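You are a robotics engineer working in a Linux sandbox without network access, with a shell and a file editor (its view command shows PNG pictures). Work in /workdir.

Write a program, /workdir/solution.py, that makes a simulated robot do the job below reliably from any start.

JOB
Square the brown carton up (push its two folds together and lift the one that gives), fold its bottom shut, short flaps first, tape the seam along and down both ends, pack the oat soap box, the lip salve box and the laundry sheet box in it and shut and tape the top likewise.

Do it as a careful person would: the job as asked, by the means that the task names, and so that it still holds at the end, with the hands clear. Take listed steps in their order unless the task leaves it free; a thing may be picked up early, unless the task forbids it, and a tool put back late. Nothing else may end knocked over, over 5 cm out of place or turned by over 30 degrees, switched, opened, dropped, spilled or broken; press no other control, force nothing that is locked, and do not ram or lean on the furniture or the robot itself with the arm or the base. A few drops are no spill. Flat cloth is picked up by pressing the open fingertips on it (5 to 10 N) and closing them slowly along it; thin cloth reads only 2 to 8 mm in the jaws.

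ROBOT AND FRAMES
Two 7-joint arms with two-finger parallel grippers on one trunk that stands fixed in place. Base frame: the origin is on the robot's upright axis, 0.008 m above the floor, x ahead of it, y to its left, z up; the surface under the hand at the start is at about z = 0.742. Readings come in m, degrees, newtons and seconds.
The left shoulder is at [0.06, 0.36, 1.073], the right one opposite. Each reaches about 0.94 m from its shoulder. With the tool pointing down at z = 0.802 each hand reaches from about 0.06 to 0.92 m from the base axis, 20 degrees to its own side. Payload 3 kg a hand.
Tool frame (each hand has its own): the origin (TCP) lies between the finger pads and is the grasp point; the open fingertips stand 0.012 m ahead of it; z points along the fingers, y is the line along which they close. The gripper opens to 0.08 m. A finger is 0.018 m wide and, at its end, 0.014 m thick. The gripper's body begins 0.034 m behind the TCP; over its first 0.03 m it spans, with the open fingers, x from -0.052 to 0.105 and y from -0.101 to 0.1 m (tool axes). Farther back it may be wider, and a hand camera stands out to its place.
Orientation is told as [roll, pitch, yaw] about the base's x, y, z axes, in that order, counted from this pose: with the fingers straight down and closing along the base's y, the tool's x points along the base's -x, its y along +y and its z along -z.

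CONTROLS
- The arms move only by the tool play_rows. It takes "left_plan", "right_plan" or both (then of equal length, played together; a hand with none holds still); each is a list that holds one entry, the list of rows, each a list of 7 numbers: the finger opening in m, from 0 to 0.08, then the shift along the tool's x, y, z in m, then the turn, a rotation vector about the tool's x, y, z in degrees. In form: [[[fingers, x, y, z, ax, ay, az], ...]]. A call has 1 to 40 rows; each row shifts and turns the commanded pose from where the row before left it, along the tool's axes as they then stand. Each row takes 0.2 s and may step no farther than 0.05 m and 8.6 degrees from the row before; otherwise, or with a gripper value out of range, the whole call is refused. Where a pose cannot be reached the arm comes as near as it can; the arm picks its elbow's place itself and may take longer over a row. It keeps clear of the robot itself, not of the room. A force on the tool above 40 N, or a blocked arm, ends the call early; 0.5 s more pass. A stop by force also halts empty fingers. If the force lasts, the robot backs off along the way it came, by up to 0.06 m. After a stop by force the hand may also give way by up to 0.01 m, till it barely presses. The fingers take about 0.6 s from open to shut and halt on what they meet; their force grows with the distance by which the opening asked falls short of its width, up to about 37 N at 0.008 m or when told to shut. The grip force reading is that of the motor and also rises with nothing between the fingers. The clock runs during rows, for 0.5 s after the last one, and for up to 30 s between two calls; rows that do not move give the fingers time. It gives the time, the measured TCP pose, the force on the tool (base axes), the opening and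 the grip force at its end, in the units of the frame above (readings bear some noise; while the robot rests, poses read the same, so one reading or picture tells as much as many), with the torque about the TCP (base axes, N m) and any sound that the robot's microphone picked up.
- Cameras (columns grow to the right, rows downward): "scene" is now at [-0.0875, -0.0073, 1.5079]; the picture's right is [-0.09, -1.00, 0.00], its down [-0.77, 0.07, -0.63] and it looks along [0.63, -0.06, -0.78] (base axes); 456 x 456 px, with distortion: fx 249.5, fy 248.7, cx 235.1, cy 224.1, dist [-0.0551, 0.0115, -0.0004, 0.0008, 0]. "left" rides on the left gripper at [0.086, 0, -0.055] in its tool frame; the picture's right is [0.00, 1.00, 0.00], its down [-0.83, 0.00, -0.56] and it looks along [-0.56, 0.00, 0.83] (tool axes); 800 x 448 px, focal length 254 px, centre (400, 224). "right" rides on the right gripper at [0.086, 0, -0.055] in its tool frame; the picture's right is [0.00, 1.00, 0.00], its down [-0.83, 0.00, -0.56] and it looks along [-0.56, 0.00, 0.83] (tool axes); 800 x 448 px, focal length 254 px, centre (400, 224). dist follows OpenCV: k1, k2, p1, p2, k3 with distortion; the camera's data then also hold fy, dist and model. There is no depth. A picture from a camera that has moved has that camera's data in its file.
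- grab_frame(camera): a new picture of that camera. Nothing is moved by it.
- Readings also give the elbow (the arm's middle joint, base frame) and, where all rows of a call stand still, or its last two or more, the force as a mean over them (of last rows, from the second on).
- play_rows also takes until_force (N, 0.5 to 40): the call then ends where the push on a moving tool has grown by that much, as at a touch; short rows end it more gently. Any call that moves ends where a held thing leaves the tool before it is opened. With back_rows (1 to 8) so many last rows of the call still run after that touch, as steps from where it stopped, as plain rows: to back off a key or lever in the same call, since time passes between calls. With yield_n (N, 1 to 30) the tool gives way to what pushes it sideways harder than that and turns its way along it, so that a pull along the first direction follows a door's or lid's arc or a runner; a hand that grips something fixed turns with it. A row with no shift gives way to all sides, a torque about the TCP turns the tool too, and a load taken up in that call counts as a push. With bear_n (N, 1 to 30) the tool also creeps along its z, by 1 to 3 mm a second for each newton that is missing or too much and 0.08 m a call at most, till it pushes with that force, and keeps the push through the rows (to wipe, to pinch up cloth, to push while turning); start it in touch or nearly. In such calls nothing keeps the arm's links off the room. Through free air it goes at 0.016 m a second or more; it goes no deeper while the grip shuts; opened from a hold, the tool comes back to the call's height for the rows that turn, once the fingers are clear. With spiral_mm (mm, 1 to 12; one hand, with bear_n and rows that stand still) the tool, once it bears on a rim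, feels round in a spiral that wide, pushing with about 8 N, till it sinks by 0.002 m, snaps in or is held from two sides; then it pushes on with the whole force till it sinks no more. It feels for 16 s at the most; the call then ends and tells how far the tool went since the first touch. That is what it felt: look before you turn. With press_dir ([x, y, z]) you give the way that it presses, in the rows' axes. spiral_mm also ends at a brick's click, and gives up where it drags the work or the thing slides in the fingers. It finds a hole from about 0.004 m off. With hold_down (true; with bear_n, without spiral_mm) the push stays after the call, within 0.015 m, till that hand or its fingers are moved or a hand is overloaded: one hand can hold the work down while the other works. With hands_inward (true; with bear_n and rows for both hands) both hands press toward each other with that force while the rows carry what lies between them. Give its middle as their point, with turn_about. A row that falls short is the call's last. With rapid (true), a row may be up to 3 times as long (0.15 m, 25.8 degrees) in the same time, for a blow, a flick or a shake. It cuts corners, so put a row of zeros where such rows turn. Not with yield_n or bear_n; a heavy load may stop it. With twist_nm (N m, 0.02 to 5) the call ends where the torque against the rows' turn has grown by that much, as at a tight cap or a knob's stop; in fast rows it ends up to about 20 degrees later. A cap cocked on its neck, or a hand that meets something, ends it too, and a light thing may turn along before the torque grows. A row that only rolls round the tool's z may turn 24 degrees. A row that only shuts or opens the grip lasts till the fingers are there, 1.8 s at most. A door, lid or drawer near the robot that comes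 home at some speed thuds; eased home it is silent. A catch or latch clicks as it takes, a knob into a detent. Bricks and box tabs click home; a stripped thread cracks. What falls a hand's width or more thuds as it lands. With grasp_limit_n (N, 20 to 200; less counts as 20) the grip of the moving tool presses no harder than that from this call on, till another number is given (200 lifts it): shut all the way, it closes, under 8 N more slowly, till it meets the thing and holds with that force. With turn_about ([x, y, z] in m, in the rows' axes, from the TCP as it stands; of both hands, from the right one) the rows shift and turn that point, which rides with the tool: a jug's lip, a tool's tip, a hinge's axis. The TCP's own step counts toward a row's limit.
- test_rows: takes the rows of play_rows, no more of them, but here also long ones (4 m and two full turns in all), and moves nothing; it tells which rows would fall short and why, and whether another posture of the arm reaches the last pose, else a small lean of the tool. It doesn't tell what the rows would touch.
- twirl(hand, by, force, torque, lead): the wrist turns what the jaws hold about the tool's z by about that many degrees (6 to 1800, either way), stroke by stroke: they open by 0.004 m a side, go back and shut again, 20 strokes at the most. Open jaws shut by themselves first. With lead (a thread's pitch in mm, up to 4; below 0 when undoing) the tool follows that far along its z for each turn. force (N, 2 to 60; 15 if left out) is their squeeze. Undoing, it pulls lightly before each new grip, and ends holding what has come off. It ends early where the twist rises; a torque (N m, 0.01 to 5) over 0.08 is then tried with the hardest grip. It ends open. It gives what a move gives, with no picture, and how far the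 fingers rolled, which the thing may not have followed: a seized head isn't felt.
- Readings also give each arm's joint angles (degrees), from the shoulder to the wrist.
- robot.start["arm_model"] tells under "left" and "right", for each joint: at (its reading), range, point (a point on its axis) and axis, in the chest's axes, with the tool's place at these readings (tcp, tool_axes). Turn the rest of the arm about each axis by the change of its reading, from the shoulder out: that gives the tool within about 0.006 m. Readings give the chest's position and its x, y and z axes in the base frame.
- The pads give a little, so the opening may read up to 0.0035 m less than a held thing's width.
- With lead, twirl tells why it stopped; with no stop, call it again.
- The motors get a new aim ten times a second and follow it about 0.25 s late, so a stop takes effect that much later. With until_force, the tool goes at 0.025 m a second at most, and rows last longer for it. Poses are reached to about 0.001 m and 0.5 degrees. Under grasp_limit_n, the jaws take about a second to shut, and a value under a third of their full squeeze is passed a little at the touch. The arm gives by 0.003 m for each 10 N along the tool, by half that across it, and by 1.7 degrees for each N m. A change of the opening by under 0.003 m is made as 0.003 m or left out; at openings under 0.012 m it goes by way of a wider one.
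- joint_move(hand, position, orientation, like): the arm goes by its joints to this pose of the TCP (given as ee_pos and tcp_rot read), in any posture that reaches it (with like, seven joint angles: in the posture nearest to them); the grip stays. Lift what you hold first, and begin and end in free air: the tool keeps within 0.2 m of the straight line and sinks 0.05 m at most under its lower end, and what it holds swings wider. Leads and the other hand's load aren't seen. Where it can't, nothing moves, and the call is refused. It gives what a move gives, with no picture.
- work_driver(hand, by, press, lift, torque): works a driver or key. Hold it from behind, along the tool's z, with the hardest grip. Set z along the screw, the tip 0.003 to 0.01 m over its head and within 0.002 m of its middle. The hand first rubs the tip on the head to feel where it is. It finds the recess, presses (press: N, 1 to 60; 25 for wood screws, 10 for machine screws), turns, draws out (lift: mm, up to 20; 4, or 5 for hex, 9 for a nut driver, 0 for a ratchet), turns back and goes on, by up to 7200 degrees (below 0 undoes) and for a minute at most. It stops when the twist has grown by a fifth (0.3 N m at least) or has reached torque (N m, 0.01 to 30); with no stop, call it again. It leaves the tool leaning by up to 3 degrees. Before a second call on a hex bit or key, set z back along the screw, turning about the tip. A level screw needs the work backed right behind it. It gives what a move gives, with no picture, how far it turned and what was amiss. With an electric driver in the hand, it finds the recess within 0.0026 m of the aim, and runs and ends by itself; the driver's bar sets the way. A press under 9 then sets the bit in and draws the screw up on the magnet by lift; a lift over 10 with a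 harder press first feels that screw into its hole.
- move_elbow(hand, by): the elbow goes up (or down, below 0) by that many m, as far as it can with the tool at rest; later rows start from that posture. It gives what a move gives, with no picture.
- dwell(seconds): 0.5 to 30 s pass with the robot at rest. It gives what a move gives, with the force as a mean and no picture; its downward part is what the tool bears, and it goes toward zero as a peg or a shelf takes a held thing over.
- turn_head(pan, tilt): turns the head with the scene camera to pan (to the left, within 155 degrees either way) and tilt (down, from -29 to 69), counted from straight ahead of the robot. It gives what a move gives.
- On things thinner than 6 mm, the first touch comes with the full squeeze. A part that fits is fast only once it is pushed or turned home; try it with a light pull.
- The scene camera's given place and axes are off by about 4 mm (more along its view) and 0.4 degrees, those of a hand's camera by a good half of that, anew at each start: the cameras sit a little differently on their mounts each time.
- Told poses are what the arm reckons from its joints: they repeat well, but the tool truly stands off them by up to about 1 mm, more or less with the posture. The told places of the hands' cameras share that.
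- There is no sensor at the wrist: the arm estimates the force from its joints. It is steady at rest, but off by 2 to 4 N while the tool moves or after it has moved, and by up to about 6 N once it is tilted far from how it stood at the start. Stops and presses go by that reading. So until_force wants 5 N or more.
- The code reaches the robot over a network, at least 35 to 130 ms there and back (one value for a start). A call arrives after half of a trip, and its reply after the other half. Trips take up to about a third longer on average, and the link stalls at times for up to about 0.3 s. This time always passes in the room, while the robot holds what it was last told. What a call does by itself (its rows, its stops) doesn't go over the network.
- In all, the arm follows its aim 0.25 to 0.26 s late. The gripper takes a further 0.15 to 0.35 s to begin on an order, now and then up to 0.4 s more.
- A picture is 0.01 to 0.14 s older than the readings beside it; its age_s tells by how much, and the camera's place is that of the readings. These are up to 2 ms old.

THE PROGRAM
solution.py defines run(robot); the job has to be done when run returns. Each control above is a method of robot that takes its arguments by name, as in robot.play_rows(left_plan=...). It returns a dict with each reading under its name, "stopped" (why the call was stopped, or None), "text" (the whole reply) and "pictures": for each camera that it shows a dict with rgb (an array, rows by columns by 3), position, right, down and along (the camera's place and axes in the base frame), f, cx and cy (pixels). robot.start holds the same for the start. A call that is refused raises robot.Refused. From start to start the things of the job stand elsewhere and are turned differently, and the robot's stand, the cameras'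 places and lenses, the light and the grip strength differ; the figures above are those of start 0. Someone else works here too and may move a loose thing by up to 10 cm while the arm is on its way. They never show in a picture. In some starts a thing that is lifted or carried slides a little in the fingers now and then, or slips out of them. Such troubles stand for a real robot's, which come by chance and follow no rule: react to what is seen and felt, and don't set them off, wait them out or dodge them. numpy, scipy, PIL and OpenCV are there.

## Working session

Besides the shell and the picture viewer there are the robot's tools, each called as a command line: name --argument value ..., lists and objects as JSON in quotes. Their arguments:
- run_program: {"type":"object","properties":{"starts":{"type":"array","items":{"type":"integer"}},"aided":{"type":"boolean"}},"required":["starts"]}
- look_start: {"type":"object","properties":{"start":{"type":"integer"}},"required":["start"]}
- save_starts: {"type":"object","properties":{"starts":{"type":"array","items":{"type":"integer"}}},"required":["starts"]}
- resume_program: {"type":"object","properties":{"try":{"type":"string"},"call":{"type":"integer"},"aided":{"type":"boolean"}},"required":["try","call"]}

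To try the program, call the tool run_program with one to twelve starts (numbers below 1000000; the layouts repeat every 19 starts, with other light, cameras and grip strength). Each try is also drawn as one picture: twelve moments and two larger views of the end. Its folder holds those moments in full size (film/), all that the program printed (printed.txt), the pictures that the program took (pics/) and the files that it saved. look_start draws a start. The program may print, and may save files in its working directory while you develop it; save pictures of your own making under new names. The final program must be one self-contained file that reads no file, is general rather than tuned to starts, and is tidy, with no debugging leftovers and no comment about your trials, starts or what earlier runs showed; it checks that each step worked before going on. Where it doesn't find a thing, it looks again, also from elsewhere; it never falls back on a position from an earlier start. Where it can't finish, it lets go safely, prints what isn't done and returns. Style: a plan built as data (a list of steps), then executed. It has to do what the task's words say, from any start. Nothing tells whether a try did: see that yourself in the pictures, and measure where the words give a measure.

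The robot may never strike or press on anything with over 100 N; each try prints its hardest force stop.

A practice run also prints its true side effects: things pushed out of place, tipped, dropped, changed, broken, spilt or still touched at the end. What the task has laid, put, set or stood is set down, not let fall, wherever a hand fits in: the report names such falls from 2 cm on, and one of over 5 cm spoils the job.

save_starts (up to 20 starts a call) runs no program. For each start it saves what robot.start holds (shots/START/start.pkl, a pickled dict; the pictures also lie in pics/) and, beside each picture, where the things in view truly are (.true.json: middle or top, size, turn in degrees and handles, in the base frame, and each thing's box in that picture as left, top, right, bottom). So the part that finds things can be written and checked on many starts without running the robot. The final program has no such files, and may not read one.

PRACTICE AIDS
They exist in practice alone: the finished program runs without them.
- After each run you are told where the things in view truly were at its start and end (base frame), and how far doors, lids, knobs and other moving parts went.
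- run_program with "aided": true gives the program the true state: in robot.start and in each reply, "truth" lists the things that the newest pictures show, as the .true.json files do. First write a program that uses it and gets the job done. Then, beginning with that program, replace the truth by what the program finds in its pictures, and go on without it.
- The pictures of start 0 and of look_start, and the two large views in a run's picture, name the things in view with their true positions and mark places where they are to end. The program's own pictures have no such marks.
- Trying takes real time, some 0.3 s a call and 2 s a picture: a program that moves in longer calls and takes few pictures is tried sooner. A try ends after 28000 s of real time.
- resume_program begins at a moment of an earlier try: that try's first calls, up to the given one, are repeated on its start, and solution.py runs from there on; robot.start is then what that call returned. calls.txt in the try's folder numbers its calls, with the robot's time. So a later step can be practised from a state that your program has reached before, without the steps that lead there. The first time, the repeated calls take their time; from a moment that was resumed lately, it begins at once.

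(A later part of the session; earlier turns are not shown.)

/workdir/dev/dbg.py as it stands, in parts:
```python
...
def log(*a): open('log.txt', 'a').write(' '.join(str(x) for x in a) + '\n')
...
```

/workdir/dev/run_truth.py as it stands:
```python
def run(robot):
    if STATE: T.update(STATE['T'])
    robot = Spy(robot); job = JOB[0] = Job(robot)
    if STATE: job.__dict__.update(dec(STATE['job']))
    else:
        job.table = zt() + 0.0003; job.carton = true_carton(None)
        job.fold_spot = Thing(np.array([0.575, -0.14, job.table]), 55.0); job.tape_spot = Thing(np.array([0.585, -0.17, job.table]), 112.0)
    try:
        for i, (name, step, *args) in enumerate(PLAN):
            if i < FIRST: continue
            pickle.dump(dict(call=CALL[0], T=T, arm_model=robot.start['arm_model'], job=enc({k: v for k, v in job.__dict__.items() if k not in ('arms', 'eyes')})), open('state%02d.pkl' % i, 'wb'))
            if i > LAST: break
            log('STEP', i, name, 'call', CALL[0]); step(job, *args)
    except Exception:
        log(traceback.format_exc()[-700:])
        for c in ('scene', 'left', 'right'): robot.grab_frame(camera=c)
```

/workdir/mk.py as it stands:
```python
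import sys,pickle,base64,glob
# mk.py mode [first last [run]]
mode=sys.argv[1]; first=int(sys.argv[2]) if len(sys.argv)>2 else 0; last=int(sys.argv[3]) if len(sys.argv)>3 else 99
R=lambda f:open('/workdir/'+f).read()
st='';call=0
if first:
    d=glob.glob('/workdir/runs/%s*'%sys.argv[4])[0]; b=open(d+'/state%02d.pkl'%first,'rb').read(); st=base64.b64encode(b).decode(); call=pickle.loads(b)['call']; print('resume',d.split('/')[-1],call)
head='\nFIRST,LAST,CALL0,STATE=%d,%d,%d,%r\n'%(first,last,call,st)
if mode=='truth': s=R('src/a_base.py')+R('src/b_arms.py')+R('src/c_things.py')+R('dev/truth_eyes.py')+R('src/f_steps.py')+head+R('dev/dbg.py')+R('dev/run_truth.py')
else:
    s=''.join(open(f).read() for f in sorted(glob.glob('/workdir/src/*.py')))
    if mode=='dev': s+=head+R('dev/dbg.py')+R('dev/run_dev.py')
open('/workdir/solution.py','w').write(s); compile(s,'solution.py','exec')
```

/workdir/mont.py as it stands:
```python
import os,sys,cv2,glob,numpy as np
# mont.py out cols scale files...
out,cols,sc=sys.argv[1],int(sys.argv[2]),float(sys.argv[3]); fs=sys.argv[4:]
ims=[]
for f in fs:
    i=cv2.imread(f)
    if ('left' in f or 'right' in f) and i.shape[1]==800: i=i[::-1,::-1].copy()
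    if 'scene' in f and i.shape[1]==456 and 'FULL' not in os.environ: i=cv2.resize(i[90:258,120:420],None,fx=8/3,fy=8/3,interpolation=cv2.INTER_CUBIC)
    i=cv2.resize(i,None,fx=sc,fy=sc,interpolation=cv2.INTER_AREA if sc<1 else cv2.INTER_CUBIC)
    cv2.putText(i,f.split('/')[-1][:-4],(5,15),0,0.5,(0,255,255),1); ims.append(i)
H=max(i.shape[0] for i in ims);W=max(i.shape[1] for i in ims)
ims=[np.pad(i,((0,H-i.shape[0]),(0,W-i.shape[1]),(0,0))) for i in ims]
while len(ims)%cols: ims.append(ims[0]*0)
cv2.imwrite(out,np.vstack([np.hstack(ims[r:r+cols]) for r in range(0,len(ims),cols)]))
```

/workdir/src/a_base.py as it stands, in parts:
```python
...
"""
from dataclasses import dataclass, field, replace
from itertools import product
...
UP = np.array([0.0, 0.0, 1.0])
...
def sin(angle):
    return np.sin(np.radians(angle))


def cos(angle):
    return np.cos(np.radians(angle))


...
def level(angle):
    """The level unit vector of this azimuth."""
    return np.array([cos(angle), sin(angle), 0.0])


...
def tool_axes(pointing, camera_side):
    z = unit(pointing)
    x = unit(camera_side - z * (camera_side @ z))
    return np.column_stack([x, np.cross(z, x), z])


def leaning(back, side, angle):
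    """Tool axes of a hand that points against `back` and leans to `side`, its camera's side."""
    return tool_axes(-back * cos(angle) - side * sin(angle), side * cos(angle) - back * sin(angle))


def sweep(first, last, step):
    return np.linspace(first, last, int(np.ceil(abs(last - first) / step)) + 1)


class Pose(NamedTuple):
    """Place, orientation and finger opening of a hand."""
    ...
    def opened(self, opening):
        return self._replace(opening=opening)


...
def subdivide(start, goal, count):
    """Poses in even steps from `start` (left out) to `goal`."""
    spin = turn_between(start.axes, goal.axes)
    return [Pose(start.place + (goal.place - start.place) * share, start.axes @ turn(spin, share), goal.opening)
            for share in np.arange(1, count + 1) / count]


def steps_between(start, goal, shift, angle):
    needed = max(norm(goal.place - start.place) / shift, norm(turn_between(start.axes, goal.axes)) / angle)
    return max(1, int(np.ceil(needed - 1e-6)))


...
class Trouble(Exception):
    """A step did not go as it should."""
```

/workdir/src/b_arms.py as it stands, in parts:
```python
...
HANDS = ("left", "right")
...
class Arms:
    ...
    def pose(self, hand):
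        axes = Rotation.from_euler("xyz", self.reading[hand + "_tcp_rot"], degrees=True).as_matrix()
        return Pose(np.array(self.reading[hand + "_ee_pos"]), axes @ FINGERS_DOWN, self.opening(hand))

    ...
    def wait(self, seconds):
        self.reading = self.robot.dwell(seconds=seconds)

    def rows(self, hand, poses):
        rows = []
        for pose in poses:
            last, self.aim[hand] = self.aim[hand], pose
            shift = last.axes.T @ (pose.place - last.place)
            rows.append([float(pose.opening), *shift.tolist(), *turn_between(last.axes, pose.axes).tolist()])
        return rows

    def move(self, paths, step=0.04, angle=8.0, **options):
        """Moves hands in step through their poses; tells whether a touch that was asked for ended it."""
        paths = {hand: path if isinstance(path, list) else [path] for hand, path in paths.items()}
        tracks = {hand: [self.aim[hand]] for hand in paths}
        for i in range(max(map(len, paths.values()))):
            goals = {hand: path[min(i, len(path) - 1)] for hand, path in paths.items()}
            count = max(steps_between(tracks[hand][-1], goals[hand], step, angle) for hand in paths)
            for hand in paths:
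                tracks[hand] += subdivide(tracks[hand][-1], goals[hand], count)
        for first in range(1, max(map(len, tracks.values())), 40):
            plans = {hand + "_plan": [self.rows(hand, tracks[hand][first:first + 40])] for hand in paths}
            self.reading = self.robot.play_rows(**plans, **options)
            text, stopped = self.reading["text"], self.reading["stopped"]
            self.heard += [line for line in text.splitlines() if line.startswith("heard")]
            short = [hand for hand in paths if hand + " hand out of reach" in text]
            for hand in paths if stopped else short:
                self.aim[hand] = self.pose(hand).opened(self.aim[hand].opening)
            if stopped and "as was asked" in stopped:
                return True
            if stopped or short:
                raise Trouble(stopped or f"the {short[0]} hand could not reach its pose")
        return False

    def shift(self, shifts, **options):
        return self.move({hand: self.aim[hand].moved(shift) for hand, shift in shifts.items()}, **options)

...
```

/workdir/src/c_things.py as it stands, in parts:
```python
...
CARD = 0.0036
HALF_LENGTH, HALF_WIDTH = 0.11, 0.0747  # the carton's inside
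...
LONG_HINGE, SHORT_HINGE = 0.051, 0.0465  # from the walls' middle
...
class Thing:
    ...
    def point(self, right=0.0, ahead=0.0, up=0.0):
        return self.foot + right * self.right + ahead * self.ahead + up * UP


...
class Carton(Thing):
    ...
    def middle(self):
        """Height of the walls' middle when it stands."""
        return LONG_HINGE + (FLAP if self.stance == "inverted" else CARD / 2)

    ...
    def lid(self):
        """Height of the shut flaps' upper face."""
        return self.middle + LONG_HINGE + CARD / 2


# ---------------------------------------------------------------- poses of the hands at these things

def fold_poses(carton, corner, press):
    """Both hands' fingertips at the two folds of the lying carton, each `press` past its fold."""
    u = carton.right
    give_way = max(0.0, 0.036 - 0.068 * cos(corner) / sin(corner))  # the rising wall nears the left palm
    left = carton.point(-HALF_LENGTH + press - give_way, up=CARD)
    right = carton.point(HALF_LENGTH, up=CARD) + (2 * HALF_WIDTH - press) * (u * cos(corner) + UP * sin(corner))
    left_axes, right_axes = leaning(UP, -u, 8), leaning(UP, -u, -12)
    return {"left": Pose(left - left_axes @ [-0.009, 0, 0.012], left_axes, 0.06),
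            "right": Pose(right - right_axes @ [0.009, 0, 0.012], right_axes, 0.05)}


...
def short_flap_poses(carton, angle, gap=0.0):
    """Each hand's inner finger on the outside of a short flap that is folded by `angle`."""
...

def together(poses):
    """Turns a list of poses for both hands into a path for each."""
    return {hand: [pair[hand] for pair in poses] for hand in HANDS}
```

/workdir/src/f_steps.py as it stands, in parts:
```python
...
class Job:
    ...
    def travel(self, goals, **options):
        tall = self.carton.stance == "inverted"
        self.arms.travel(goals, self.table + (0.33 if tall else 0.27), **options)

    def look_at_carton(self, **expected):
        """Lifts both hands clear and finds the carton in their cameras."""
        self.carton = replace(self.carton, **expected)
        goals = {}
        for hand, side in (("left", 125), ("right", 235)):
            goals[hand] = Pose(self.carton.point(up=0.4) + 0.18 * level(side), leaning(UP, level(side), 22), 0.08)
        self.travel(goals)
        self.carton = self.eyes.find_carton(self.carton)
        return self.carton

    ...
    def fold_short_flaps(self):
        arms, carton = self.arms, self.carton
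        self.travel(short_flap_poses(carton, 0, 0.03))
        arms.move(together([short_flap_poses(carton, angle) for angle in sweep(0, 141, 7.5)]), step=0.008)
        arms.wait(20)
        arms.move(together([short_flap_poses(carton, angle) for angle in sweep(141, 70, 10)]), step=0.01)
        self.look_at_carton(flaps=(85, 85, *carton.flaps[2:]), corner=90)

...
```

```bash
cd /workdir && cat > lg.sh <<'E'
#!/bin/bash
D=$(ls -d runs/${1}* | tail -1); grep -v "^  File\|^    \^\|^Traceback" $D/log.txt | cut -c1-260
E
chmod +x lg.sh; ./lg.sh; head -12 runs/015_start0/log.txt | cut -c1-220; cat runs/022_start0/calls.txt | cut -c1-150
```

```text
STEP 0 square the carton up call 0
 1 t3 | l 531,-18,1142 F 0,2,0 w80.0 q 24,-3,13,118,10,44,-24 | r 532,-313,1142 F -2,0,-1 w80.0 q 7,-22,-6,136,19,55,-64
   SEEN (635,-165,742) 4.4 lyi c2.0 f0,0,0,0 guess (635,-165,742) 4.4 lyi c2.0 f0,0,0,0
 4 t9 | l 624,-32,768 F 1,0,2 w60.0 q 24,48,11,96,-3,31,-52 | r 656,-447,773 F -1,-1,-1 w50.0 q -6,38,-4,110,25,37,56
 5 t11 | l 625,-32,756 F 1,0,2 w60.0 q 24,50,11,96,-3,30,-52 | r 657,-447,761 F -1,-0,-0 w50.0 q -6,40,-4,110,25,36,55
 6 t13 | l 629,-45,755 F -2,22,4 w60.0 q 26,51,10,92,-4,33,-51 | r 655,-435,763 F 0,-21,-2 w50.0 q -4,39,-4,111,25,34,57
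 7 t20 | l 627,-44,755 F -2,3,5 w60.0 q 25,51,11,93,-4,32,-51 | r 650,-365,886 F -1,-2,-0 w50.0 q 3,23,-6,117,20,44,68 stopped in row 31 (left hand): the force on the tool passed its limit at 40 N (the readings are from after the stop); the commanded pose is n
             ~~~~^^^^^^^^^^^^
    arms.move(together([fold_poses(carton, corner, np.interp(corner, [6, 20, 35], [0.011, 0.005, 0.003]))
    ~~~~~~~~~^^^^^^^^^^^^^^^^^^^^^^^^^^^^^^^^^^^^^^^^^^^^^^^^^^^^^^^^^^^^^^^^^^^^^^^^^^^^^^^^^^^^^^^^^^^^
                        for corner in sweep(4, 85, 2)]))
                        ^^^^^^^^^^^^^^^^^^^^^^^^^^^^^^^^
    raise Trouble(stopped or f"the {short[0]} hand could not reach its pose")
<run_path>.Trouble: stopped in row 31 (left hand): the force on the tool passed its limit at 40 N (the readings are from after the stop); the commanded pose is now the measured one

 t=6.7 | l 628,-46,757 r -0,-7,-86 F -4,22,7 w60.0 | r 655,-435,762 r 0,11,-86 F 1,-21,-2 w50.0 
 t=20.5 | l 612,133,956 r -0,-8,-86 F -0,-0,-0 w60.0 | r 646,-299,906 r 0,12,-86 F 1,-3,6 w50.0 
    bb=0 bf=0 bl=0 br=-0 tb=0 tf=0 tl=0 wb=94.7 wl=85.3 wr=85.3 ('bro', [0.636, -0.166, 0.744], -86.0, 0)
    bb=0 bf=0 bl=0 br=-0 tb=0 tf=0 tl=0 tr=-0 wb=45.8 wl=134.2 wr=134.2 ('bro', [0.636, -0.168, 0.744], -86.0, 0)
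 t=33.9 | l 612,133,956 r -0,-8,-86 F -0,1,2 w60.0 | r 549,-450,1049 r 0,-0,0 F -0,-2,-2 w50.0 
    bb=0 bf=0 bl=0 br=-0 tb=0 tl=0 wb=105.5 wl=74.5 wr=74.5 ('bro', [0.636, -0.169, 0.744], -86.0, 0)
{'name': 'brown carton back bottom flap', 'centre': [0.551, -0.216, 0.892], 'handles': [[0.524, -0.254, 0.892]], 'moves': 'turns', 'axis': [0.07, -1.0, 0.0], 'pivot': [0.589, -0.213, 0.892], 'now': 0.0, 'shut_open': [90.
 t=38.7 | l 464,-222,1012 r 90,0,-85 F 2,1,3 w60.0 | r 550,-450,1050 r 0,-0,0 F 1,-1,-0 w50.0 
54,35,20,102,-109,87,45
    bb=0 bf=0 bl=0 tb=0 tf=0 tl=0 wb=105.5 wl=74.5 ('bro', [0.636, -0.169, 0.744], -86.0, 0)
    bb=0 bf=0 bl=0 br=-0 tb=0 tf=0 tl=0 tr=-0 wb=105.5 wl=74.5 wr=74.5 ('bro', [0.636, -0.169, 0.744], -86.0, 0)
 t=42.9 | l 534,-216,892 r 90,0,-85 F 1,1,2 w3.3 | r 550,-450,1050 r 0,-0,0 F 0,-2,-1 w50.0 
1 3.4 s play_rows
2 3.5 s grab_frame
3 3.6 s grab_frame
4 9.4 s play_rows
5 10.8 s play_rows
6 12.9 s play_rows
7 19.7 s play_rows
8 19.8 s grab_frame
9 19.9 s grab_frame
10 20.0 s grab_frame
```

```bash
cd /workdir && python3 mont.py m.png 2 1 runs/022_start0/pics/008_scene.png runs/022_start0/pics/009_left.png runs/022_start0/pics/002_left.png runs/022_start0/pics/003_right.png
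```

```text
[ WARN:0@0.009] global loadsave.cpp:275 findDecoder imread_('runs/022_start0/pics/008_scene.png'): can't open/read file: check file path/integrity
Traceback (most recent call last):
  File "/workdir/mont.py", line 8, in <module>
    if 'scene' in f and i.shape[1]==456 and 'FULL' not in os.environ: i=cv2.resize(i[90:258,120:420],None,fx=8/3,fy=8/3,interpolation=cv2.INTER_CUBIC)
                        ^^^^^^^
AttributeError: 'NoneType' object has no attribute 'shape'
```

View /workdir/m.png

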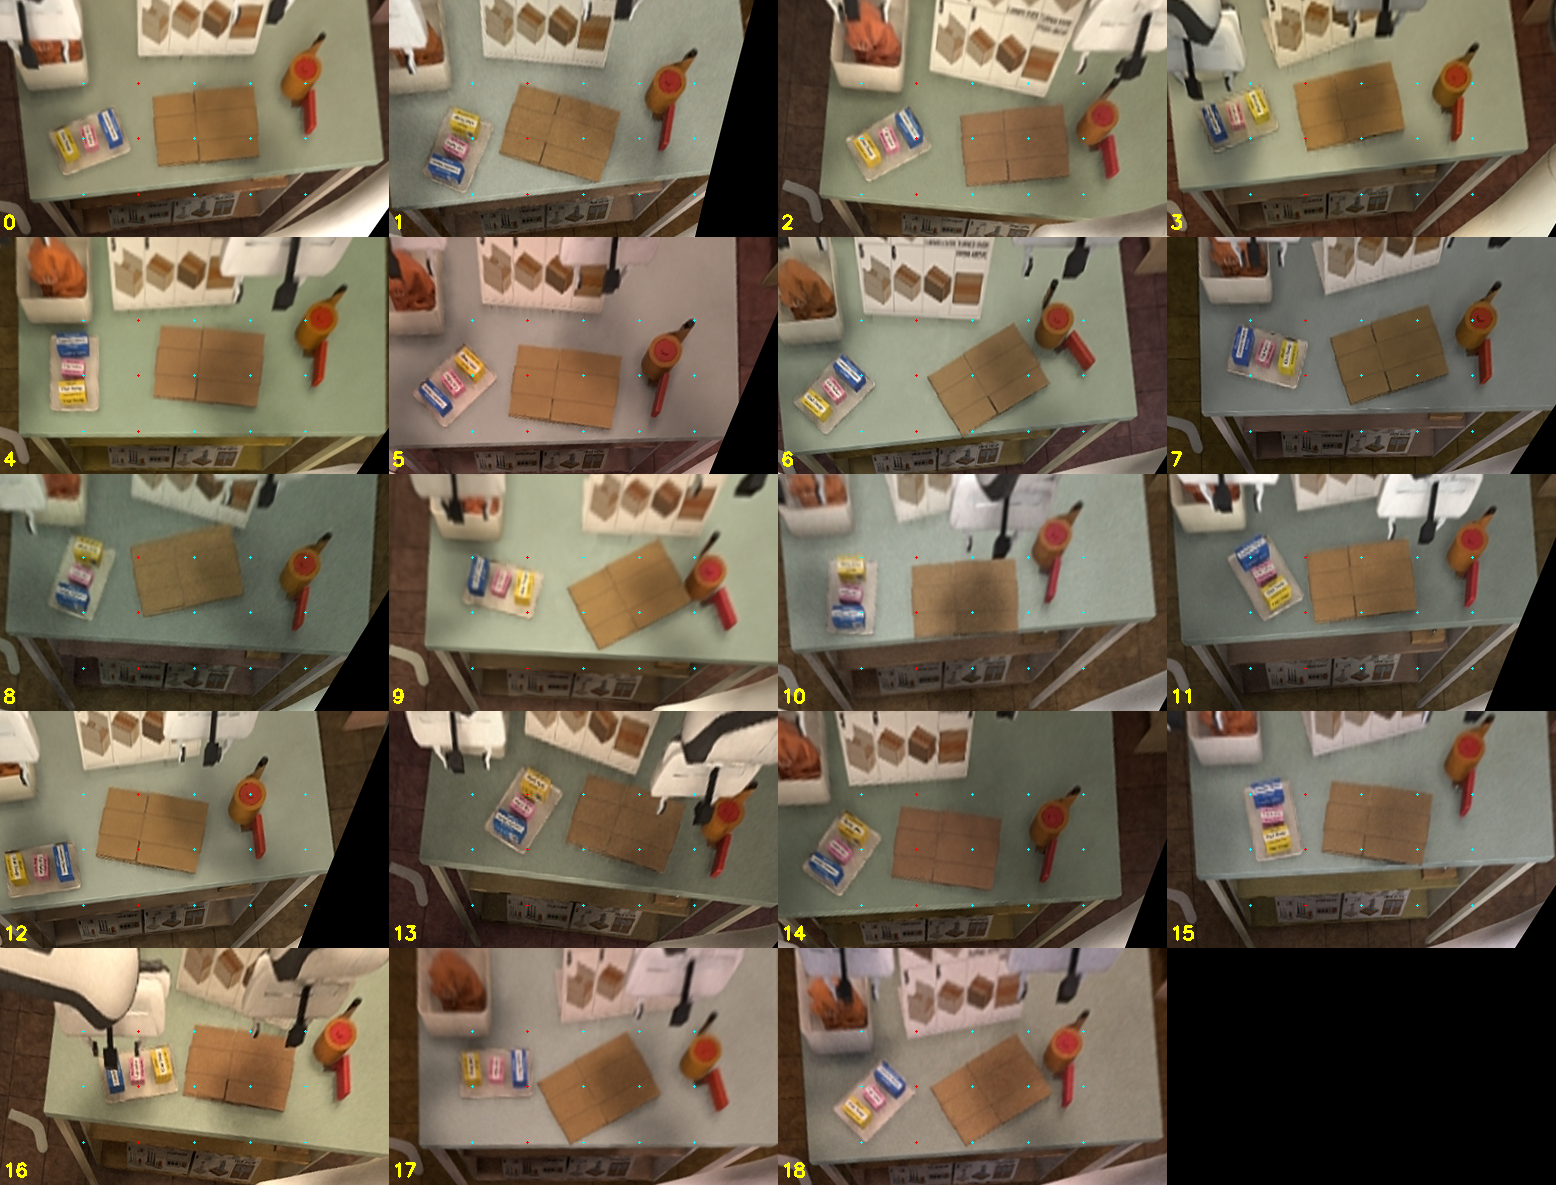

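```bash
cd /workdir && ls runs/022_start0/pics/*.png | xargs -n1 basename | tr '\n' ' '; rm m.png; python3 mont.py m.png 3 0.66 $(ls runs/022_start0/pics/*.png | grep -v 000_) runs/022_start0/film/11*; grep -h "t=" runs/01[0-4]_start0/log.txt | head -24 | cut -c1-150
```

```text
000_left.png 000_right.png 000_scene.png 002_left.png 003_right.png 010_scene.png 011_left.png 012_right.png  t=35.5 | l 640,-21,896 r -0,-22,-90 F -0,1,-0 w80.0 | r 631,-130,945 r 90,70,-0 F -3,0,-1 w22.0 
 t=40.2 | l 640,-21,896 r -0,-22,-90 F 0,1,0 w80.0 | r 549,-130,945 r 90,70,-0 F -0,-0,-4 w22.0 
 t=42.2 | l 640,-21,896 r -0,-22,-90 F 0,1,-0 w80.0 | r 549,-130,1014 r 90,70,-0 F -4,1,-4 w22.0 
 t=49.1 | l 640,-21,896 r -0,-22,-90 F 2,1,-1 w80.0 | r 635,-127,944 r 1,90,-90 F -2,1,-2 w22.0 
 t=54.4 | l 640,-21,896 r -0,-22,-90 F 2,0,-1 w80.0 | r 725,-128,944 r -3,90,-93 F -3,0,-3 w22.0 
 t=56.4 | l 640,-21,896 r -0,-22,-90 F 2,0,-1 w80.0 | r 724,-127,1013 r -2,90,-92 F -3,0,-5 w22.0 
 t=64.2 | l 639,-21,896 r 0,-22,-90 F 2,0,-0 w80.0 | r 715,-240,946 r -60,90,-151 F -2,-1,13 w22.0 
 t=68.8 | l 639,-21,896 r -0,-22,-90 F 2,0,-0 w80.0 | r 635,-239,946 r -100,90,170 F -1,0,14 w22.0 
 t=71.1 | l 639,-21,896 r -0,-22,-90 F 2,-0,0 w80.0 | r 634,-239,1014 r -1,90,-92 F -2,0,-3 w22.0 
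 t=79.2 | l 639,-21,896 r -0,-22,-90 F 1,-1,-0 w80.0 | r 533,-300,875 r 90,26,-0 F -3,-0,4 w22.0 
 t=84.0 | l 639,-21,896 r -0,-22,-90 F 0,-2,-0 w80.0 | r 454,-299,874 r 90,26,-0 F -1,1,4 w21.9 
 t=86.2 | l 639,-21,896 r -0,-22,-90 F 1,-2,-0 w80.0 | r 453,-300,948 r 90,28,-0 F -3,-0,-6 w22.0 
 t=6.7 | l 629,-46,757 r -0,-7,-86 F -4,22,7 w60.0 | r 655,-435,762 r 0,11,-86 F 1,-21,-2 w50.0 
20 t=9.2 | l 627,-44,757 r -0,-8,-86 F -0,11,2 w60.0 | r 655,-426,806 r 0,12,-86 F 1,-10,-1 w50.0 
55 t=13.5 | l 626,-43,756 r -0,-8,-86 F 0,8,0 w60.0 | r 652,-373,878 r 0,12,-85 F -0,-7,2 w50.0 
70 t=15.8 | l 624,-21,757 r 0,-8,-86 F 1,0,3 w60.0 | r 648,-338,894 r 0,12,-86 F -1,-4,-2 w50.0 
90 t=18.4 | l 621,23,757 r 0,-8,-86 F 1,-0,3 w60.0 | r 644,-288,902 r 0,12,-86 F -2,-4,1 w50.0 
 t=24.9 | l 621,38,834 r -67,40,38 F 2,1,-0 w50.0 | r 644,-286,902 r 0,12,-86 F -0,0,-0 w50.0 
 t=26.4 | l 622,21,834 r -67,40,38 F 1,3,-0 w50.0 | r 644,-286,902 r 0,12,-86 F -1,0,0 w50.0 
 t=32.5 | l 622,22,834 r -67,40,38 F 1,0,0 w50.0 | r 643,-235,851 r 67,40,-29 F -2,1,1 w50.0 
 t=35.0 | l 622,17,834 r -67,40,38 F 2,2,-1 w50.0 | r 642,-229,841 r 67,40,-29 F -3,-1,-0 w50.0 
 t=37.8 | l 631,18,907 r 0,65,94 F 2,0,-1 w50.0 | r 655,-228,912 r -0,65,-86 F -3,-0,0 w50.0 
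 t=40.3 | l 634,18,878 r 67,40,151 F 3,0,0 w50.0 | r 659,-228,879 r -67,40,-142 F -2,-2,2 w50.0 
 t=41.3 | l 635,18,866 r 67,40,151 F 3,-1,-1 w50.0 | r 660,-228,867 r -67,40,-142 F -1,1,2 w50.0 
```

View /workdir/m.png

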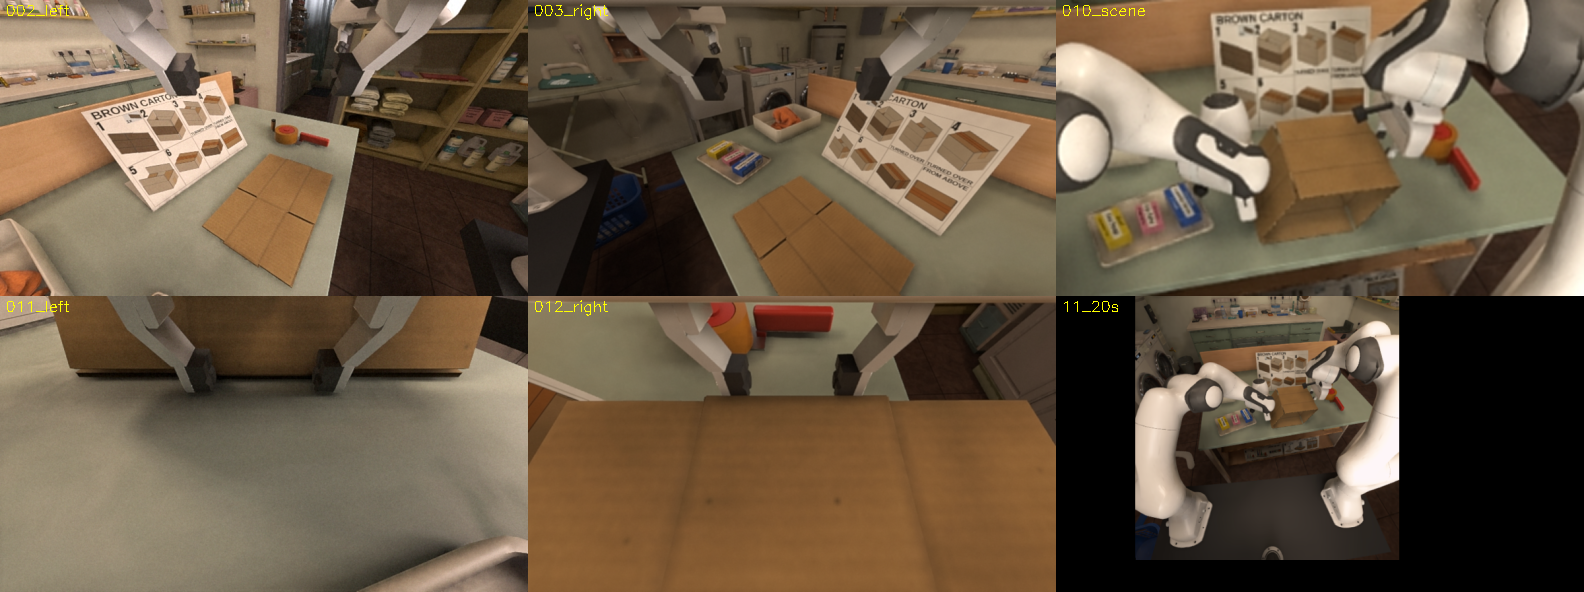

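```bash
cd /workdir && for r in 011 012 013 014; do echo $r; head -9 runs/${r}_start0/log.txt | sed 's/ [bt][bflr]=-\?[01]\(\.[0-9]\)\?\b//g' | cut -c1-130; grep -n "back=" runs/${r}_start0/solution.py; done
```

```text
011
 t=6.7 | l 629,-46,757 r -0,-7,-86 F -4,22,7 w60.0 | r 655,-435,762 r 0,11,-86 F 1,-21,-2 w50.0 
20 t=9.2 | l 627,-44,757 r -0,-8,-86 F -0,11,2 w60.0 | r 655,-426,806 r 0,12,-86 F 1,-10,-1 w50.0 
    wb=160.5 wl=19.5 ('bro', [0.637, -0.164, 0.744], -86.0, 0)
55 t=13.5 | l 626,-43,756 r -0,-8,-86 F 0,8,0 w60.0 | r 652,-373,878 r 0,12,-85 F -0,-7,2 w50.0 
    wb=125.5 wl=54.5 wr=54.5 ('bro', [0.636, -0.165, 0.744], -85.0, 0)
70 t=15.8 | l 624,-21,757 r 0,-8,-86 F 1,0,3 w60.0 | r 648,-338,894 r 0,12,-86 F -1,-4,-2 w50.0 
    wb=121.2 wl=58.8 wr=58.8 ('bro', [0.634, -0.144, 0.748], -86.0, 2)
90 t=18.4 | l 621,23,757 r 0,-8,-86 F 1,-0,3 w60.0 | r 644,-288,902 r 0,12,-86 F -2,-4,1 w50.0 
    wb=116 wl=64 wr=64 ('bro', [0.63, -0.107, 0.748], -86.0, 2)
113:        back=lambda a:max(0,0.042-0.068/np.tan(np.radians(a)))+max(0,a-62)*0.001
012
 t=6.7 | l 628,-46,757 r -0,-7,-86 F -4,22,7 w60.0 | r 655,-435,762 r 0,11,-86 F 1,-21,-2 w50.0 
50 t=12.2 | l 630,-94,756 r -0,-8,-86 F 0,10,1 w60.0 | r 656,-435,869 r 0,12,-86 F 0,-6,2 w50.0 
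    wb=131.1 wl=48.9 ('bro', [0.64, -0.215, 0.744], -86.0, 0)
STOP stopped in row 10 (left hand): the force on the tool passed its limit at 40 N (the readings are from after the
70 t=15.0 | l 633,-134,757 r 0,-23,-86 F 1,3,3 w60.0 | r 657,-436,895 r 0,12,-86 F -1,-2,-1 w50.0 stopped in row 10 (left hand):
    wb=111.1 wl=68.9 wr=68.9 ('bro', [0.643, -0.258, 0.746], -86.0, 1)
85 t=17.2 | l 637,-175,781 r 0,-38,-86 F 1,7,-2 w60.0 | r 657,-436,905 r 0,12,-86 F -1,-3,6 w50.0 
    wb=88.2 wl=91.8 wr=91.8 ('bro', [0.646, -0.298, 0.761], -86.0, 9)
100 t=19.5 | l 640,-199,804 r 0,-52,-86 F -2,11,1 w60.0 | r 657,-437,906 r 0,12,-86 F -1,-1,12 w50.0 
013
 t=6.7 | l 628,-46,757 r -0,-7,-86 F -4,22,7 w60.0 | r 655,-435,762 r 0,11,-86 F 1,-21,-2 w50.0 
55 t=12.8 | l 626,-43,756 r -0,-8,-86 F -0,7,1 w60.0 | r 651,-373,878 r 0,12,-86 F -1,-8,3 w50.0 
    wb=125.4 wl=54.6 wr=54.6 ('bro', [0.636, -0.165, 0.744], -86.0, 0)
70 t=15.1 | l 626,-34,759 r 0,-9,-86 F 2,4,8 w60.0 | r 649,-340,896 r 0,12,-86 F 0,-10,3 w50.0 
    wb=110.8 wl=69.2 wr=69.2 ('bro', [0.636, -0.166, 0.744], -86.0, 0)
85 t=17.3 | l 625,-14,757 r -0,-9,-86 F 1,2,5 w60.0 | r 646,-301,906 r 0,12,-86 F 0,-7,6 w50.0 
    wb=95.4 wl=84.6 wr=84.6 ('bro', [0.636, -0.166, 0.744], -86.0, 0)
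 t=20.8 | l 612,133,956 r -0,-8,-86 F 3,-1,0 w60.0 | r 646,-300,906 r 0,12,-86 F -1,-4,7 w50.0 
    wb=94.9 wl=85.1 wr=85.1 ('bro', [0.636, -0.165, 0.744], -86.0, 0)
112:        back=lambda a:max(0,0.036-0.068/np.tan(np.radians(a)))
014
 t=6.7 | l 629,-46,757 r -0,-7,-86 F -4,22,7 w60.0 | r 655,-435,762 r 0,11,-86 F 1,-21,-2 w50.0 
 t=20.5 | l 612,133,957 r -0,-8,-86 F -1,-0,-0 w60.0 | r 646,-300,906 r 0,12,-86 F 1,-2,7 w50.0 
    wb=95 wl=85 wr=85 ('bro', [0.636, -0.165, 0.744], -86.0, 0)
    wb=87 wl=93 wr=93 ('bro', [0.637, -0.171, 0.744], -86.0, 0)
{'name': 'brown carton back bottom flap', 'centre': [0.548, -0.17, 0.898], 'handles': [[0.521, -0.208, 0.898]], 'moves': 'turns', 
 t=32.4 | l 472,-183,942 r 90,-0,-86 F 5,1,2 w60.0 | r 645,-285,904 r 0,12,-85 F -1,-2,3 w50.0 
94,41,-29,107,-92,66,57
    bb=2.6 wb=56.3 wl=123.7 wr=123.7 ('bro', [0.728, -0.302, 0.764], -54.0, 10)
 t=35.7 | l 533,-179,892 r 90,0,-86 F 3,2,1 w0.0 | r 646,-286,904 r 0,12,-85 F -1,-1,1 w50.0 
112:        back=lambda a:max(0,0.036-0.068/np.tan(np.radians(a)))
```

```bash
cd /workdir && cat > ed.py <<'E'
def sub(f,a,b,n=1):
    f='/workdir/'+f; s=open(f).read(); assert s.count(a)>=1,('missing',a[:60]); assert n==0 or s.count(a)==n,('count',s.count(a),a[:60]); open(f,'w').write(s.replace(a,b))
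def between(f,a,b,new):
    f='/workdir/'+f; s=open(f).read(); i=s.index(a); j=s.index(b,i+1) if b else len(s); open(f,'w').write(s[:i]+new+s[j:])
E
python3 - <<'E'
from ed import *
between('src/b_arms.py','    def move(self','    def shift(','''    def move(self, paths, step=0.04, angle=8.0, jolts=0, **options):
        """Moves hands in step through their poses; tells whether a touch that was asked for ended it.

        It takes the way up again after so many `jolts`: brief stops by force, as on a card's edge.
        """
        paths = {hand: path if isinstance(path, list) else [path] for hand, path in paths.items()}
        tracks = {hand: [self.aim[hand]] for hand in paths}
        for i in range(max(map(len, paths.values()))):
            goals = {hand: path[min(i, len(path) - 1)] for hand, path in paths.items()}
            count = max(steps_between(tracks[hand][-1], goals[hand], step, angle) for hand in paths)
            for hand in paths:
                tracks[hand] += subdivide(tracks[hand][-1], goals[hand], count)
        for first in range(1, max(map(len, tracks.values())), 40):
            plans = {hand + "_plan": [self.rows(hand, tracks[hand][first:first + 40])] for hand in paths}
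            self.reading = self.robot.play_rows(**plans, **options)
            text, stopped = self.reading["text"], self.reading["stopped"]
            self.heard += [line for line in text.splitlines() if line.startswith("heard")]
            short = [hand for hand in paths if hand + " hand out of reach" in text]
            for hand in paths if stopped else short:
                self.aim[hand] = self.pose(hand).opened(self.aim[hand].opening)
            if stopped and "as was asked" in stopped:
                return True
            row = re.search(r"row (\\d+)", stopped or "")
            if row and jolts:
                again = max(1, first + int(row.group(1)) - 4)
                return self.move({hand: tracks[hand][again:] for hand in paths}, step, angle, jolts - 1, **options)
            if stopped or short:
                raise Trouble(stopped or f"the {short[0]} hand could not reach its pose")
        return False

''')
sub('src/a_base.py','from dataclasses','import re\nfrom dataclasses')
sub('src/c_things.py','give_way, up=CARD)','give_way, up=CARD + 0.0008)')
sub('src/f_steps.py','sweep(4, 85, 2)]))','sweep(4, 85, 2)]), step=0.006, jolts=3)')
between('src/f_steps.py','        goals = {}\n','        self.carton = self.eyes','''        middle = self.carton.middle_point()
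        self.travel({hand: view_pose(middle, side, 0.2, self.table + 0.47 + 0.4 * (middle[2] - self.table))
                     for hand, side in (("left", 120), ("right", 250))})
''')
sub('src/c_things.py','def together(','''def view_pose(target, side, distance, height):
    """Puts a hand's camera `distance` to this side of the target, which it then sees clear of its fingers."""
    eye = np.append((target + distance * level(side))[:2], height)
    lean = np.degrees(np.arctan2(distance, height - target[2])) - 20
    axes = leaning(UP, level(side), lean)
    return Pose(eye - axes @ [0.086, 0, -0.055], axes, 0.08)


def together(''')
sub('src/c_things.py','''        return self.middle + LONG_HINGE + CARD / 2
''','''        return self.middle + LONG_HINGE + CARD / 2

    def middle_point(self):
        if self.stance == "lying":
            return self.point(HALF_WIDTH * cos(self.corner), 0, CARD + HALF_WIDTH * sin(self.corner))
        return self.point(up=self.middle)
''')
E
sed -i 's/grep -v "^  File\\|^    \\^\\|^Traceback"/grep -v "^  File\\|^    [ a-z^~]\\|^Traceback"/' lg.sh; python3 mk.py truth 0 7
```

```text
(no output)
```

run_program --starts '[0]' --aided true

```text
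start 0: the program ran to its end; ended at 118 s after 36 calls; force stops 1, the hardest at 48 N; side effects: care carton back bottom is still touched; care carton front bottom is still touched; picture: runs/023_start0/film.png
truly, at the start (base frame, m): brown carton middle [0.635, -0.165, 0.744], turned -86.0 degrees; oat soap box middle [0.562, 0.257, 0.762], turned -156.0 degrees; brown carton inside top [0.59, -0.168, 0.821], turned -86.0 degrees; lip salve box middle [0.592, 0.178, 0.757], turned -165.0 degrees; laundry sheet box middle [0.619, 0.103, 0.761], turned -158.0 degrees; brown carton back wall middle [0.646, -0.314, 0.753], turned to 178.0 degrees (shut 90.0, open 0.0); brown carton back bottom flap middle [0.558, -0.321, 0.753], turned to 0.0 degrees (shut 90.0, open 0.0); toiletries tray middle [0.59, 0.182, 0.747], turned -160.0 degrees; brown carton back top flap middle [0.735, -0.307, 0.753], turned to 0.0 degrees (shut 90.0, open 0.0); brown carton left wall middle [0.632, -0.13, 0.751], turned to 2.0 degrees (shut 90.0, open 0.0); brown carton front bottom flap middle [0.546, -0.171, 0.744], turned to 0.0 degrees (shut 90.0, open 0.0); brown carton left bottom flap middle [0.548, -0.136, 0.751], turned to 0.0 degrees (shut 90.0, open 0.0); brown carton front top flap middle [0.724, -0.158, 0.744], turned to 0.0 degrees (shut 90.0, open 0.0); brown carton left top flap middle [0.717, -0.123, 0.751], turned to 0.0 degrees (shut 90.0, open 0.0); carton leaflet middle [1.0, -0.207, 0.875], turned -89.0 degrees; red tape gun middle [0.753, -0.576, 0.771], turned 2.0 degrees
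truly, at the end (base frame, m): brown carton middle [0.531, -0.198, 0.869], turned -35.0 degrees; oat soap box middle [0.562, 0.257, 0.762], turned -156.0 degrees; brown carton inside top [0.575, -0.135, 0.913], turned -35.0 degrees; lip salve box middle [0.592, 0.178, 0.757], turned -165.0 degrees; laundry sheet box middle [0.619, 0.103, 0.761], turned -158.0 degrees; brown carton back bottom flap middle [0.616, -0.079, 0.957], turned to 11.5 degrees (shut 90.0, open 0.0); brown carton front bottom flap middle [0.538, -0.189, 0.956], turned to 16.4 degrees (shut 90.0, open 0.0); brown carton back wall middle [0.62, -0.073, 0.869], turned to 90.6 degrees (shut 90.0, open 0.0); brown carton right bottom flap middle [0.637, -0.178, 0.923], turned to 78.6 degrees (shut 90.0, open 0.0); brown carton left bottom flap middle [0.515, -0.094, 0.917], turned to 88.3 degrees (shut 90.0, open 0.0); brown carton right wall middle [0.668, -0.199, 0.869], turned to 89.4 degrees (shut 90.0, open 0.0); brown carton left wall middle [0.484, -0.072, 0.869], turned to 89.4 degrees (shut 90.0, open 0.0); brown carton front top flap middle [0.531, -0.199, 0.78], turned to -1.3 degrees (shut 90.0, open 0.0); brown carton back top flap middle [0.619, -0.074, 0.78], turned to 2.9 degrees (shut 90.0, open 0.0); brown carton right top flap middle [0.668, -0.199, 0.784], turned to 0.0 degrees (shut 90.0, open 0.0); brown carton left top flap middle [0.484, -0.072, 0.784], turned to -0.0 degrees (shut 90.0, open 0.0)
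truly, parts that move: brown carton back wall turns from 90 (shut) to 0 (open) degrees: 178 at the start, 45.5 to 178 on the way, 90.6 at the end; brown carton back bottom flap turns from 90 (shut) to 0 (open) degrees: 0 at the start, 0 to 11.5 on the way, 11.5 at the end; brown carton back top flap turns from 90 (shut) to 0 (open) degrees: 0 at the start, 0 to 3 on the way, 2.9 at the end; brown carton left wall turns from 90 (shut) to 0 (open) degrees: 2 at the start, 2 to 134.5 on the way, 89.4 at the end; brown carton front bottom flap turns from 90 (shut) to 0 (open) degrees: 0 at the start, 0 to 16.4 on the way, 16.4 at the end; brown carton left bottom flap turns from 90 (shut) to 0 (open) degrees: 0 at the start, 0 to 145.5 on the way, 88.3 at the end; brown carton front top flap turns from 90 (shut) to 0 (open) degrees: 0 at the start, -1.3 to 0.7 on the way, -1.3 at the end; brown carton left top flap turns from 90 (shut) to 0 (open) degrees: 0 at the start, 0 to 0 on the way, -0 at the end
```

```bash
cd /workdir && ./lg.sh
```

```text
STEP 0 square the carton up call 0
 1 t3 | l 584,-143,1164 F -0,2,1 w80.0 q 32,34,20,58,-10,86,-12 | r 603,-344,1164 F -2,-0,-1 w80.0 q 1,-4,-0,110,3,73,-70
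   SEEN (635,-165,742) 4.4 lyi c2.0 f0,0,0,0 guess (635,-165,742) 4.4 lyi c2.0 f0,0,0,0
 4 t11 | l 624,-32,769 F 2,-1,1 w60.0 q 18,49,17,96,-11,32,-47 | r 657,-447,773 F 0,-0,-1 w50.0 q -5,38,-5,110,25,37,56
 5 t12 | l 624,-33,756 F 0,1,2 w60.0 q 19,50,17,96,-12,31,-47 | r 657,-447,762 F 0,1,1 w50.0 q -5,40,-5,110,25,36,56
 6 t14 | l 628,-46,757 F -2,22,5 w60.1 q 20,52,16,92,-12,34,-46 | r 655,-435,762 F 2,-22,-0 w50.0 q -4,39,-5,111,25,34,57
 7 t23 | l 625,-20,760 F 4,4,5 w60.0 q 16,49,18,98,-11,30,-48 | r 647,-312,904 F 0,-8,6 w50.0 q 7,20,-5,118,20,44,74
 8 t24 | l 624,-16,758 F 1,5,6 w60.0 q 16,49,18,99,-11,29,-49 | r 646,-301,906 F 0,-9,6 w50.0 q 8,20,-5,118,20,44,75
 9 t28 | l 612,132,976 F 2,-1,0 w60.0 q -4,14,25,118,2,46,-66 | r 646,-300,906 F 0,-5,7 w50.0 q 8,20,-5,118,20,44,75
 10 t31 | r 637,-183,866 F -1,1,4 w50.0 q 16,25,-1,117,20,37,85
 11 t42
 12 t47 | r 648,-333,902 F -0,0,0 w50.0 q 6,20,-6,118,20,45,72
 13 t48 | r 650,-353,922 F -1,1,-1 w50.0 q 5,19,-7,117,19,48,71
 14 t54 | l 581,-76,1195 F 3,2,-1 w80.0 q 17,22,29,75,-9,81,-15 | r 598,-274,1197 F -0,-1,-3 w80.0 q 8,-5,-1,106,5,76,-64
   SEEN (637,-169,742) 4.2 lyi c91.1 f0,0,0,0 guess (635,-165,742) 4.4 lyi c85.0 f0,0,0,0
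STEP 1 stand the carton bottom up call 16
 17 t58 | l 469,-178,896 F 3,3,2 w40.0 q 54,43,17,107,-112,89,57 | r 500,-550,1093 F 0,0,-2 w80.0 q -11,-13,-12,130,-3,63,-21
 18 t59 | l 530,-173,896 F 2,1,1 w40.0 q 51,45,14,102,-116,84,55
 19 t60 | l 530,-173,897 F 2,1,4 w3.3 q 51,45,14,102,-116,84,55
 20 t66 | l 617,-76,976 F 1,2,4 w3.3 q 9,40,39,84,-26,65,17
 21 t68 | l 617,-76,976 F 2,1,2 w40.3 q 9,40,39,84,-26,65,17
 22 t71 | l 521,-46,1217 F 1,-0,1 w80.0 q -9,9,53,92,-5,76,-15 | r 539,-241,1220 F -2,-2,1 w80.0 q 12,-15,0,114,6,77,-59
   SEEN (571,-138,742) 55.2 inv c88.0 f-0,0,0,0 guess (575,-140,742) 55.0 inv c91.1 f0,0,0,0
STEP 2 fold the bottom short flaps call 24
 25 t77 | l 410,-26,943 F 2,2,3 w80.0 q -51,-12,106,148,28,2,86 | r 731,-248,945 F -0,-0,-1 w80.0 q 5,46,-2,66,18,90,-55
 26 t82 | l 467,-66,892 F 5,-2,5 w80.0 q -87,-26,135,126,33,26,80 | r 676,-209,894 F -2,-1,4 w80.0 q 15,31,-3,100,12,58,-51
 27 t103
 28 t105 | l 471,-68,919 F 3,0,0 w80.0 q -87,-22,139,133,42,5,71 | r 671,-207,921 F -1,0,-2 w80.0 q 10,35,-2,88,20,78,-55
 29 t110 | l 516,-43,1217 F -1,1,2 w80.0 q -22,10,68,93,-8,76,-13 | r 535,-239,1219 F -1,0,-2 w80.0 q 11,-15,1,114,6,77,-59
   SEEN (574,-140,742) 55.2 inv c89.3 f88,78,0,0 guess (571,-138,742) 55.2 inv c90.0 f85,85,0,0
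STEP 3 fold the bottom long flaps call 31
 32 t114 | l 649,-30,1015 F 3,-1,1 w70.0 q -15,53,64,80,-24,71,-81 | r 499,-249,1018 F -2,-1,-1 w70.0 q 15,-18,-4,152,28,32,-65
 33 t118 | l 623,-72,986 F 3,4,1 w70.0 q -7,50,59,83,-29,67,-74 | r 538,-198,987 F -5,-6,-1 w70.0 q 16,-5,2,141,17,34,-51 stopped in row 17 (right hand): the force on the tool passed its limit at 48 N (the readings are from after the stop); the commanded pose 
fold_long_flaps
<run_path>.Trouble: stopped in row 17 (right hand): the force on the tool passed its limit at 48 N (the readings are from after the stop); the commanded pose is now the measured one
```

```bash
cd /workdir && python3 - <<'E'
from ed import *
between('src/c_things.py','def short_flap_poses','def long_flap_poses','''def short_flap_poses(carton, angles, gap=0.0):
    """Each hand's inner finger on the outside of its short flap, the two folded by these angles."""
    poses = {}
    for hand, out, angle in zip(HANDS, (-carton.right, carton.right), angles):
        lean = np.interp(angle, [110, 140], [28, 12])
        axes = tool_axes(-UP * cos(lean) - out * sin(lean), -carton.ahead)
        inward = UP * sin(lean) - out * cos(lean)
        along, normal = UP * cos(angle) - out * sin(angle), out * cos(angle) + UP * sin(angle)
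        tip = (carton.point(up=carton.middle + SHORT_HINGE) + HALF_LENGTH * out + 0.04 * along
               + (CARD / 2 + gap + 0.007 * abs(inward @ normal)) * normal)
        poses[hand] = Pose(tip - 0.047 * inward - 0.012 * axes[:, 2], axes, 0.08)
    return poses


''')
between('src/f_steps.py','    def fold_short_flaps','    def fold_long_flaps','''    def fold_short_flaps(self):
        """Bends them well past shut, so that they stay level by themselves: else the long ones jam on them."""
        arms, bends = self.arms, np.array([147.0, 147.0])
        for _ in range(4):
            carton = self.carton
            first = np.maximum(0, np.array(carton.flaps[:2]) - 15)
            self.travel(short_flap_poses(carton, first, 0.03))
            arms.move(together([short_flap_poses(carton, angles) for angles in np.linspace(first, bends, 21)]), step=0.008)
            arms.wait(15)
            arms.move(together([short_flap_poses(carton, angles) for angles in np.linspace(bends, 70, 9)]), step=0.01)
            rest = np.array(self.look_at_carton(flaps=(88, 88, *carton.flaps[2:]), corner=90).flaps[:2])
            if rest.min() > 85:
                return
            bends = np.clip(bends + (90 - rest) * 0.8, 130, 160)
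        raise Trouble("the short flaps do not stay down")

''')
E
python3 mk.py truth 2 7 023
```

```text
resume 023_start0 24
```

resume_program --try "023_start0" --call 24 --aided true

```text
start 0: the program ran to its end; ended at 271 s after 63 calls; force stops 0; side effects: none; picture: runs/024_start0/film.png
truly, at the start (base frame, m): brown carton middle [0.635, -0.165, 0.744], turned -86.0 degrees; oat soap box middle [0.562, 0.257, 0.762], turned -156.0 degrees; brown carton inside top [0.59, -0.168, 0.821], turned -86.0 degrees; lip salve box middle [0.592, 0.178, 0.757], turned -165.0 degrees; laundry sheet box middle [0.619, 0.103, 0.761], turned -158.0 degrees; brown carton back wall middle [0.646, -0.314, 0.753], turned to 178.0 degrees (shut 90.0, open 0.0); brown carton back bottom flap middle [0.558, -0.321, 0.753], turned to 0.0 degrees (shut 90.0, open 0.0); toiletries tray middle [0.59, 0.182, 0.747], turned -160.0 degrees; brown carton back top flap middle [0.735, -0.307, 0.753], turned to 0.0 degrees (shut 90.0, open 0.0); brown carton left wall middle [0.632, -0.13, 0.751], turned to 2.0 degrees (shut 90.0, open 0.0); brown carton front bottom flap middle [0.546, -0.171, 0.744], turned to 0.0 degrees (shut 90.0, open 0.0); brown carton left bottom flap middle [0.548, -0.136, 0.751], turned to 0.0 degrees (shut 90.0, open 0.0); brown carton front top flap middle [0.724, -0.158, 0.744], turned to 0.0 degrees (shut 90.0, open 0.0); brown carton left top flap middle [0.717, -0.123, 0.751], turned to 0.0 degrees (shut 90.0, open 0.0); carton leaflet middle [1.0, -0.207, 0.875], turned -89.0 degrees; red tape gun middle [0.753, -0.576, 0.771], turned 2.0 degrees
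truly, at the end (base frame, m): brown carton middle [0.566, -0.259, 0.869], turned 23.0 degrees; oat soap box middle [0.562, 0.257, 0.762], turned -156.0 degrees; brown carton inside top [0.536, -0.188, 0.913], turned 23.0 degrees; lip salve box middle [0.592, 0.178, 0.757], turned -165.0 degrees; laundry sheet box middle [0.619, 0.103, 0.761], turned -158.0 degrees; brown carton back bottom flap middle [0.528, -0.15, 0.919], turned to 90.3 degrees (shut 90.0, open 0.0); brown carton front bottom flap middle [0.551, -0.224, 0.919], turned to 90.3 degrees (shut 90.0, open 0.0); brown carton left bottom flap middle [0.472, -0.217, 0.916], turned to 90.0 degrees (shut 90.0, open 0.0); brown carton right bottom flap middle [0.607, -0.157, 0.916], turned to 90.0 degrees (shut 90.0, open 0.0); brown carton back wall middle [0.513, -0.115, 0.869], turned to 92.5 degrees (shut 90.0, open 0.0); brown carton left wall middle [0.436, -0.23, 0.869], turned to 87.5 degrees (shut 90.0, open 0.0); brown carton right wall middle [0.643, -0.144, 0.869], turned to 87.5 degrees (shut 90.0, open 0.0); brown carton back top flap middle [0.513, -0.116, 0.78], turned to 1.3 degrees (shut 90.0, open 0.0); brown carton left top flap middle [0.436, -0.23, 0.784], turned to -0.0 degrees (shut 90.0, open 0.0); brown carton front top flap middle [0.566, -0.259, 0.78], turned to 1.0 degrees (shut 90.0, open 0.0)
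truly, parts that move: brown carton back wall turns from 90 (shut) to 0 (open) degrees: 178 at the start, 45.5 to 178 on the way, 92.5 at the end; brown carton back bottom flap turns from 90 (shut) to 0 (open) degrees: 0 at the start, 0 to 90.3 on the way, 90.3 at the end; brown carton back top flap turns from 90 (shut) to 0 (open) degrees: 0 at the start, 0 to 1.4 on the way, 1.3 at the end; brown carton left wall turns from 90 (shut) to 0 (open) degrees: 2 at the start, 2 to 134.5 on the way, 87.5 at the end; brown carton front bottom flap turns from 90 (shut) to 0 (open) degrees: 0 at the start, 0 to 90.3 on the way, 90.3 at the end; brown carton left bottom flap turns from 90 (shut) to 0 (open) degrees: 0 at the start, 0 to 146.2 on the way, 90 at the end; brown carton front top flap turns from 90 (shut) to 0 (open) degrees: 0 at the start, 0 to 1 on the way, 1 at the end; brown carton left top flap turns from 90 (shut) to 0 (open) degrees: 0 at the start, 0 to 0 on the way, -0 at the end
```

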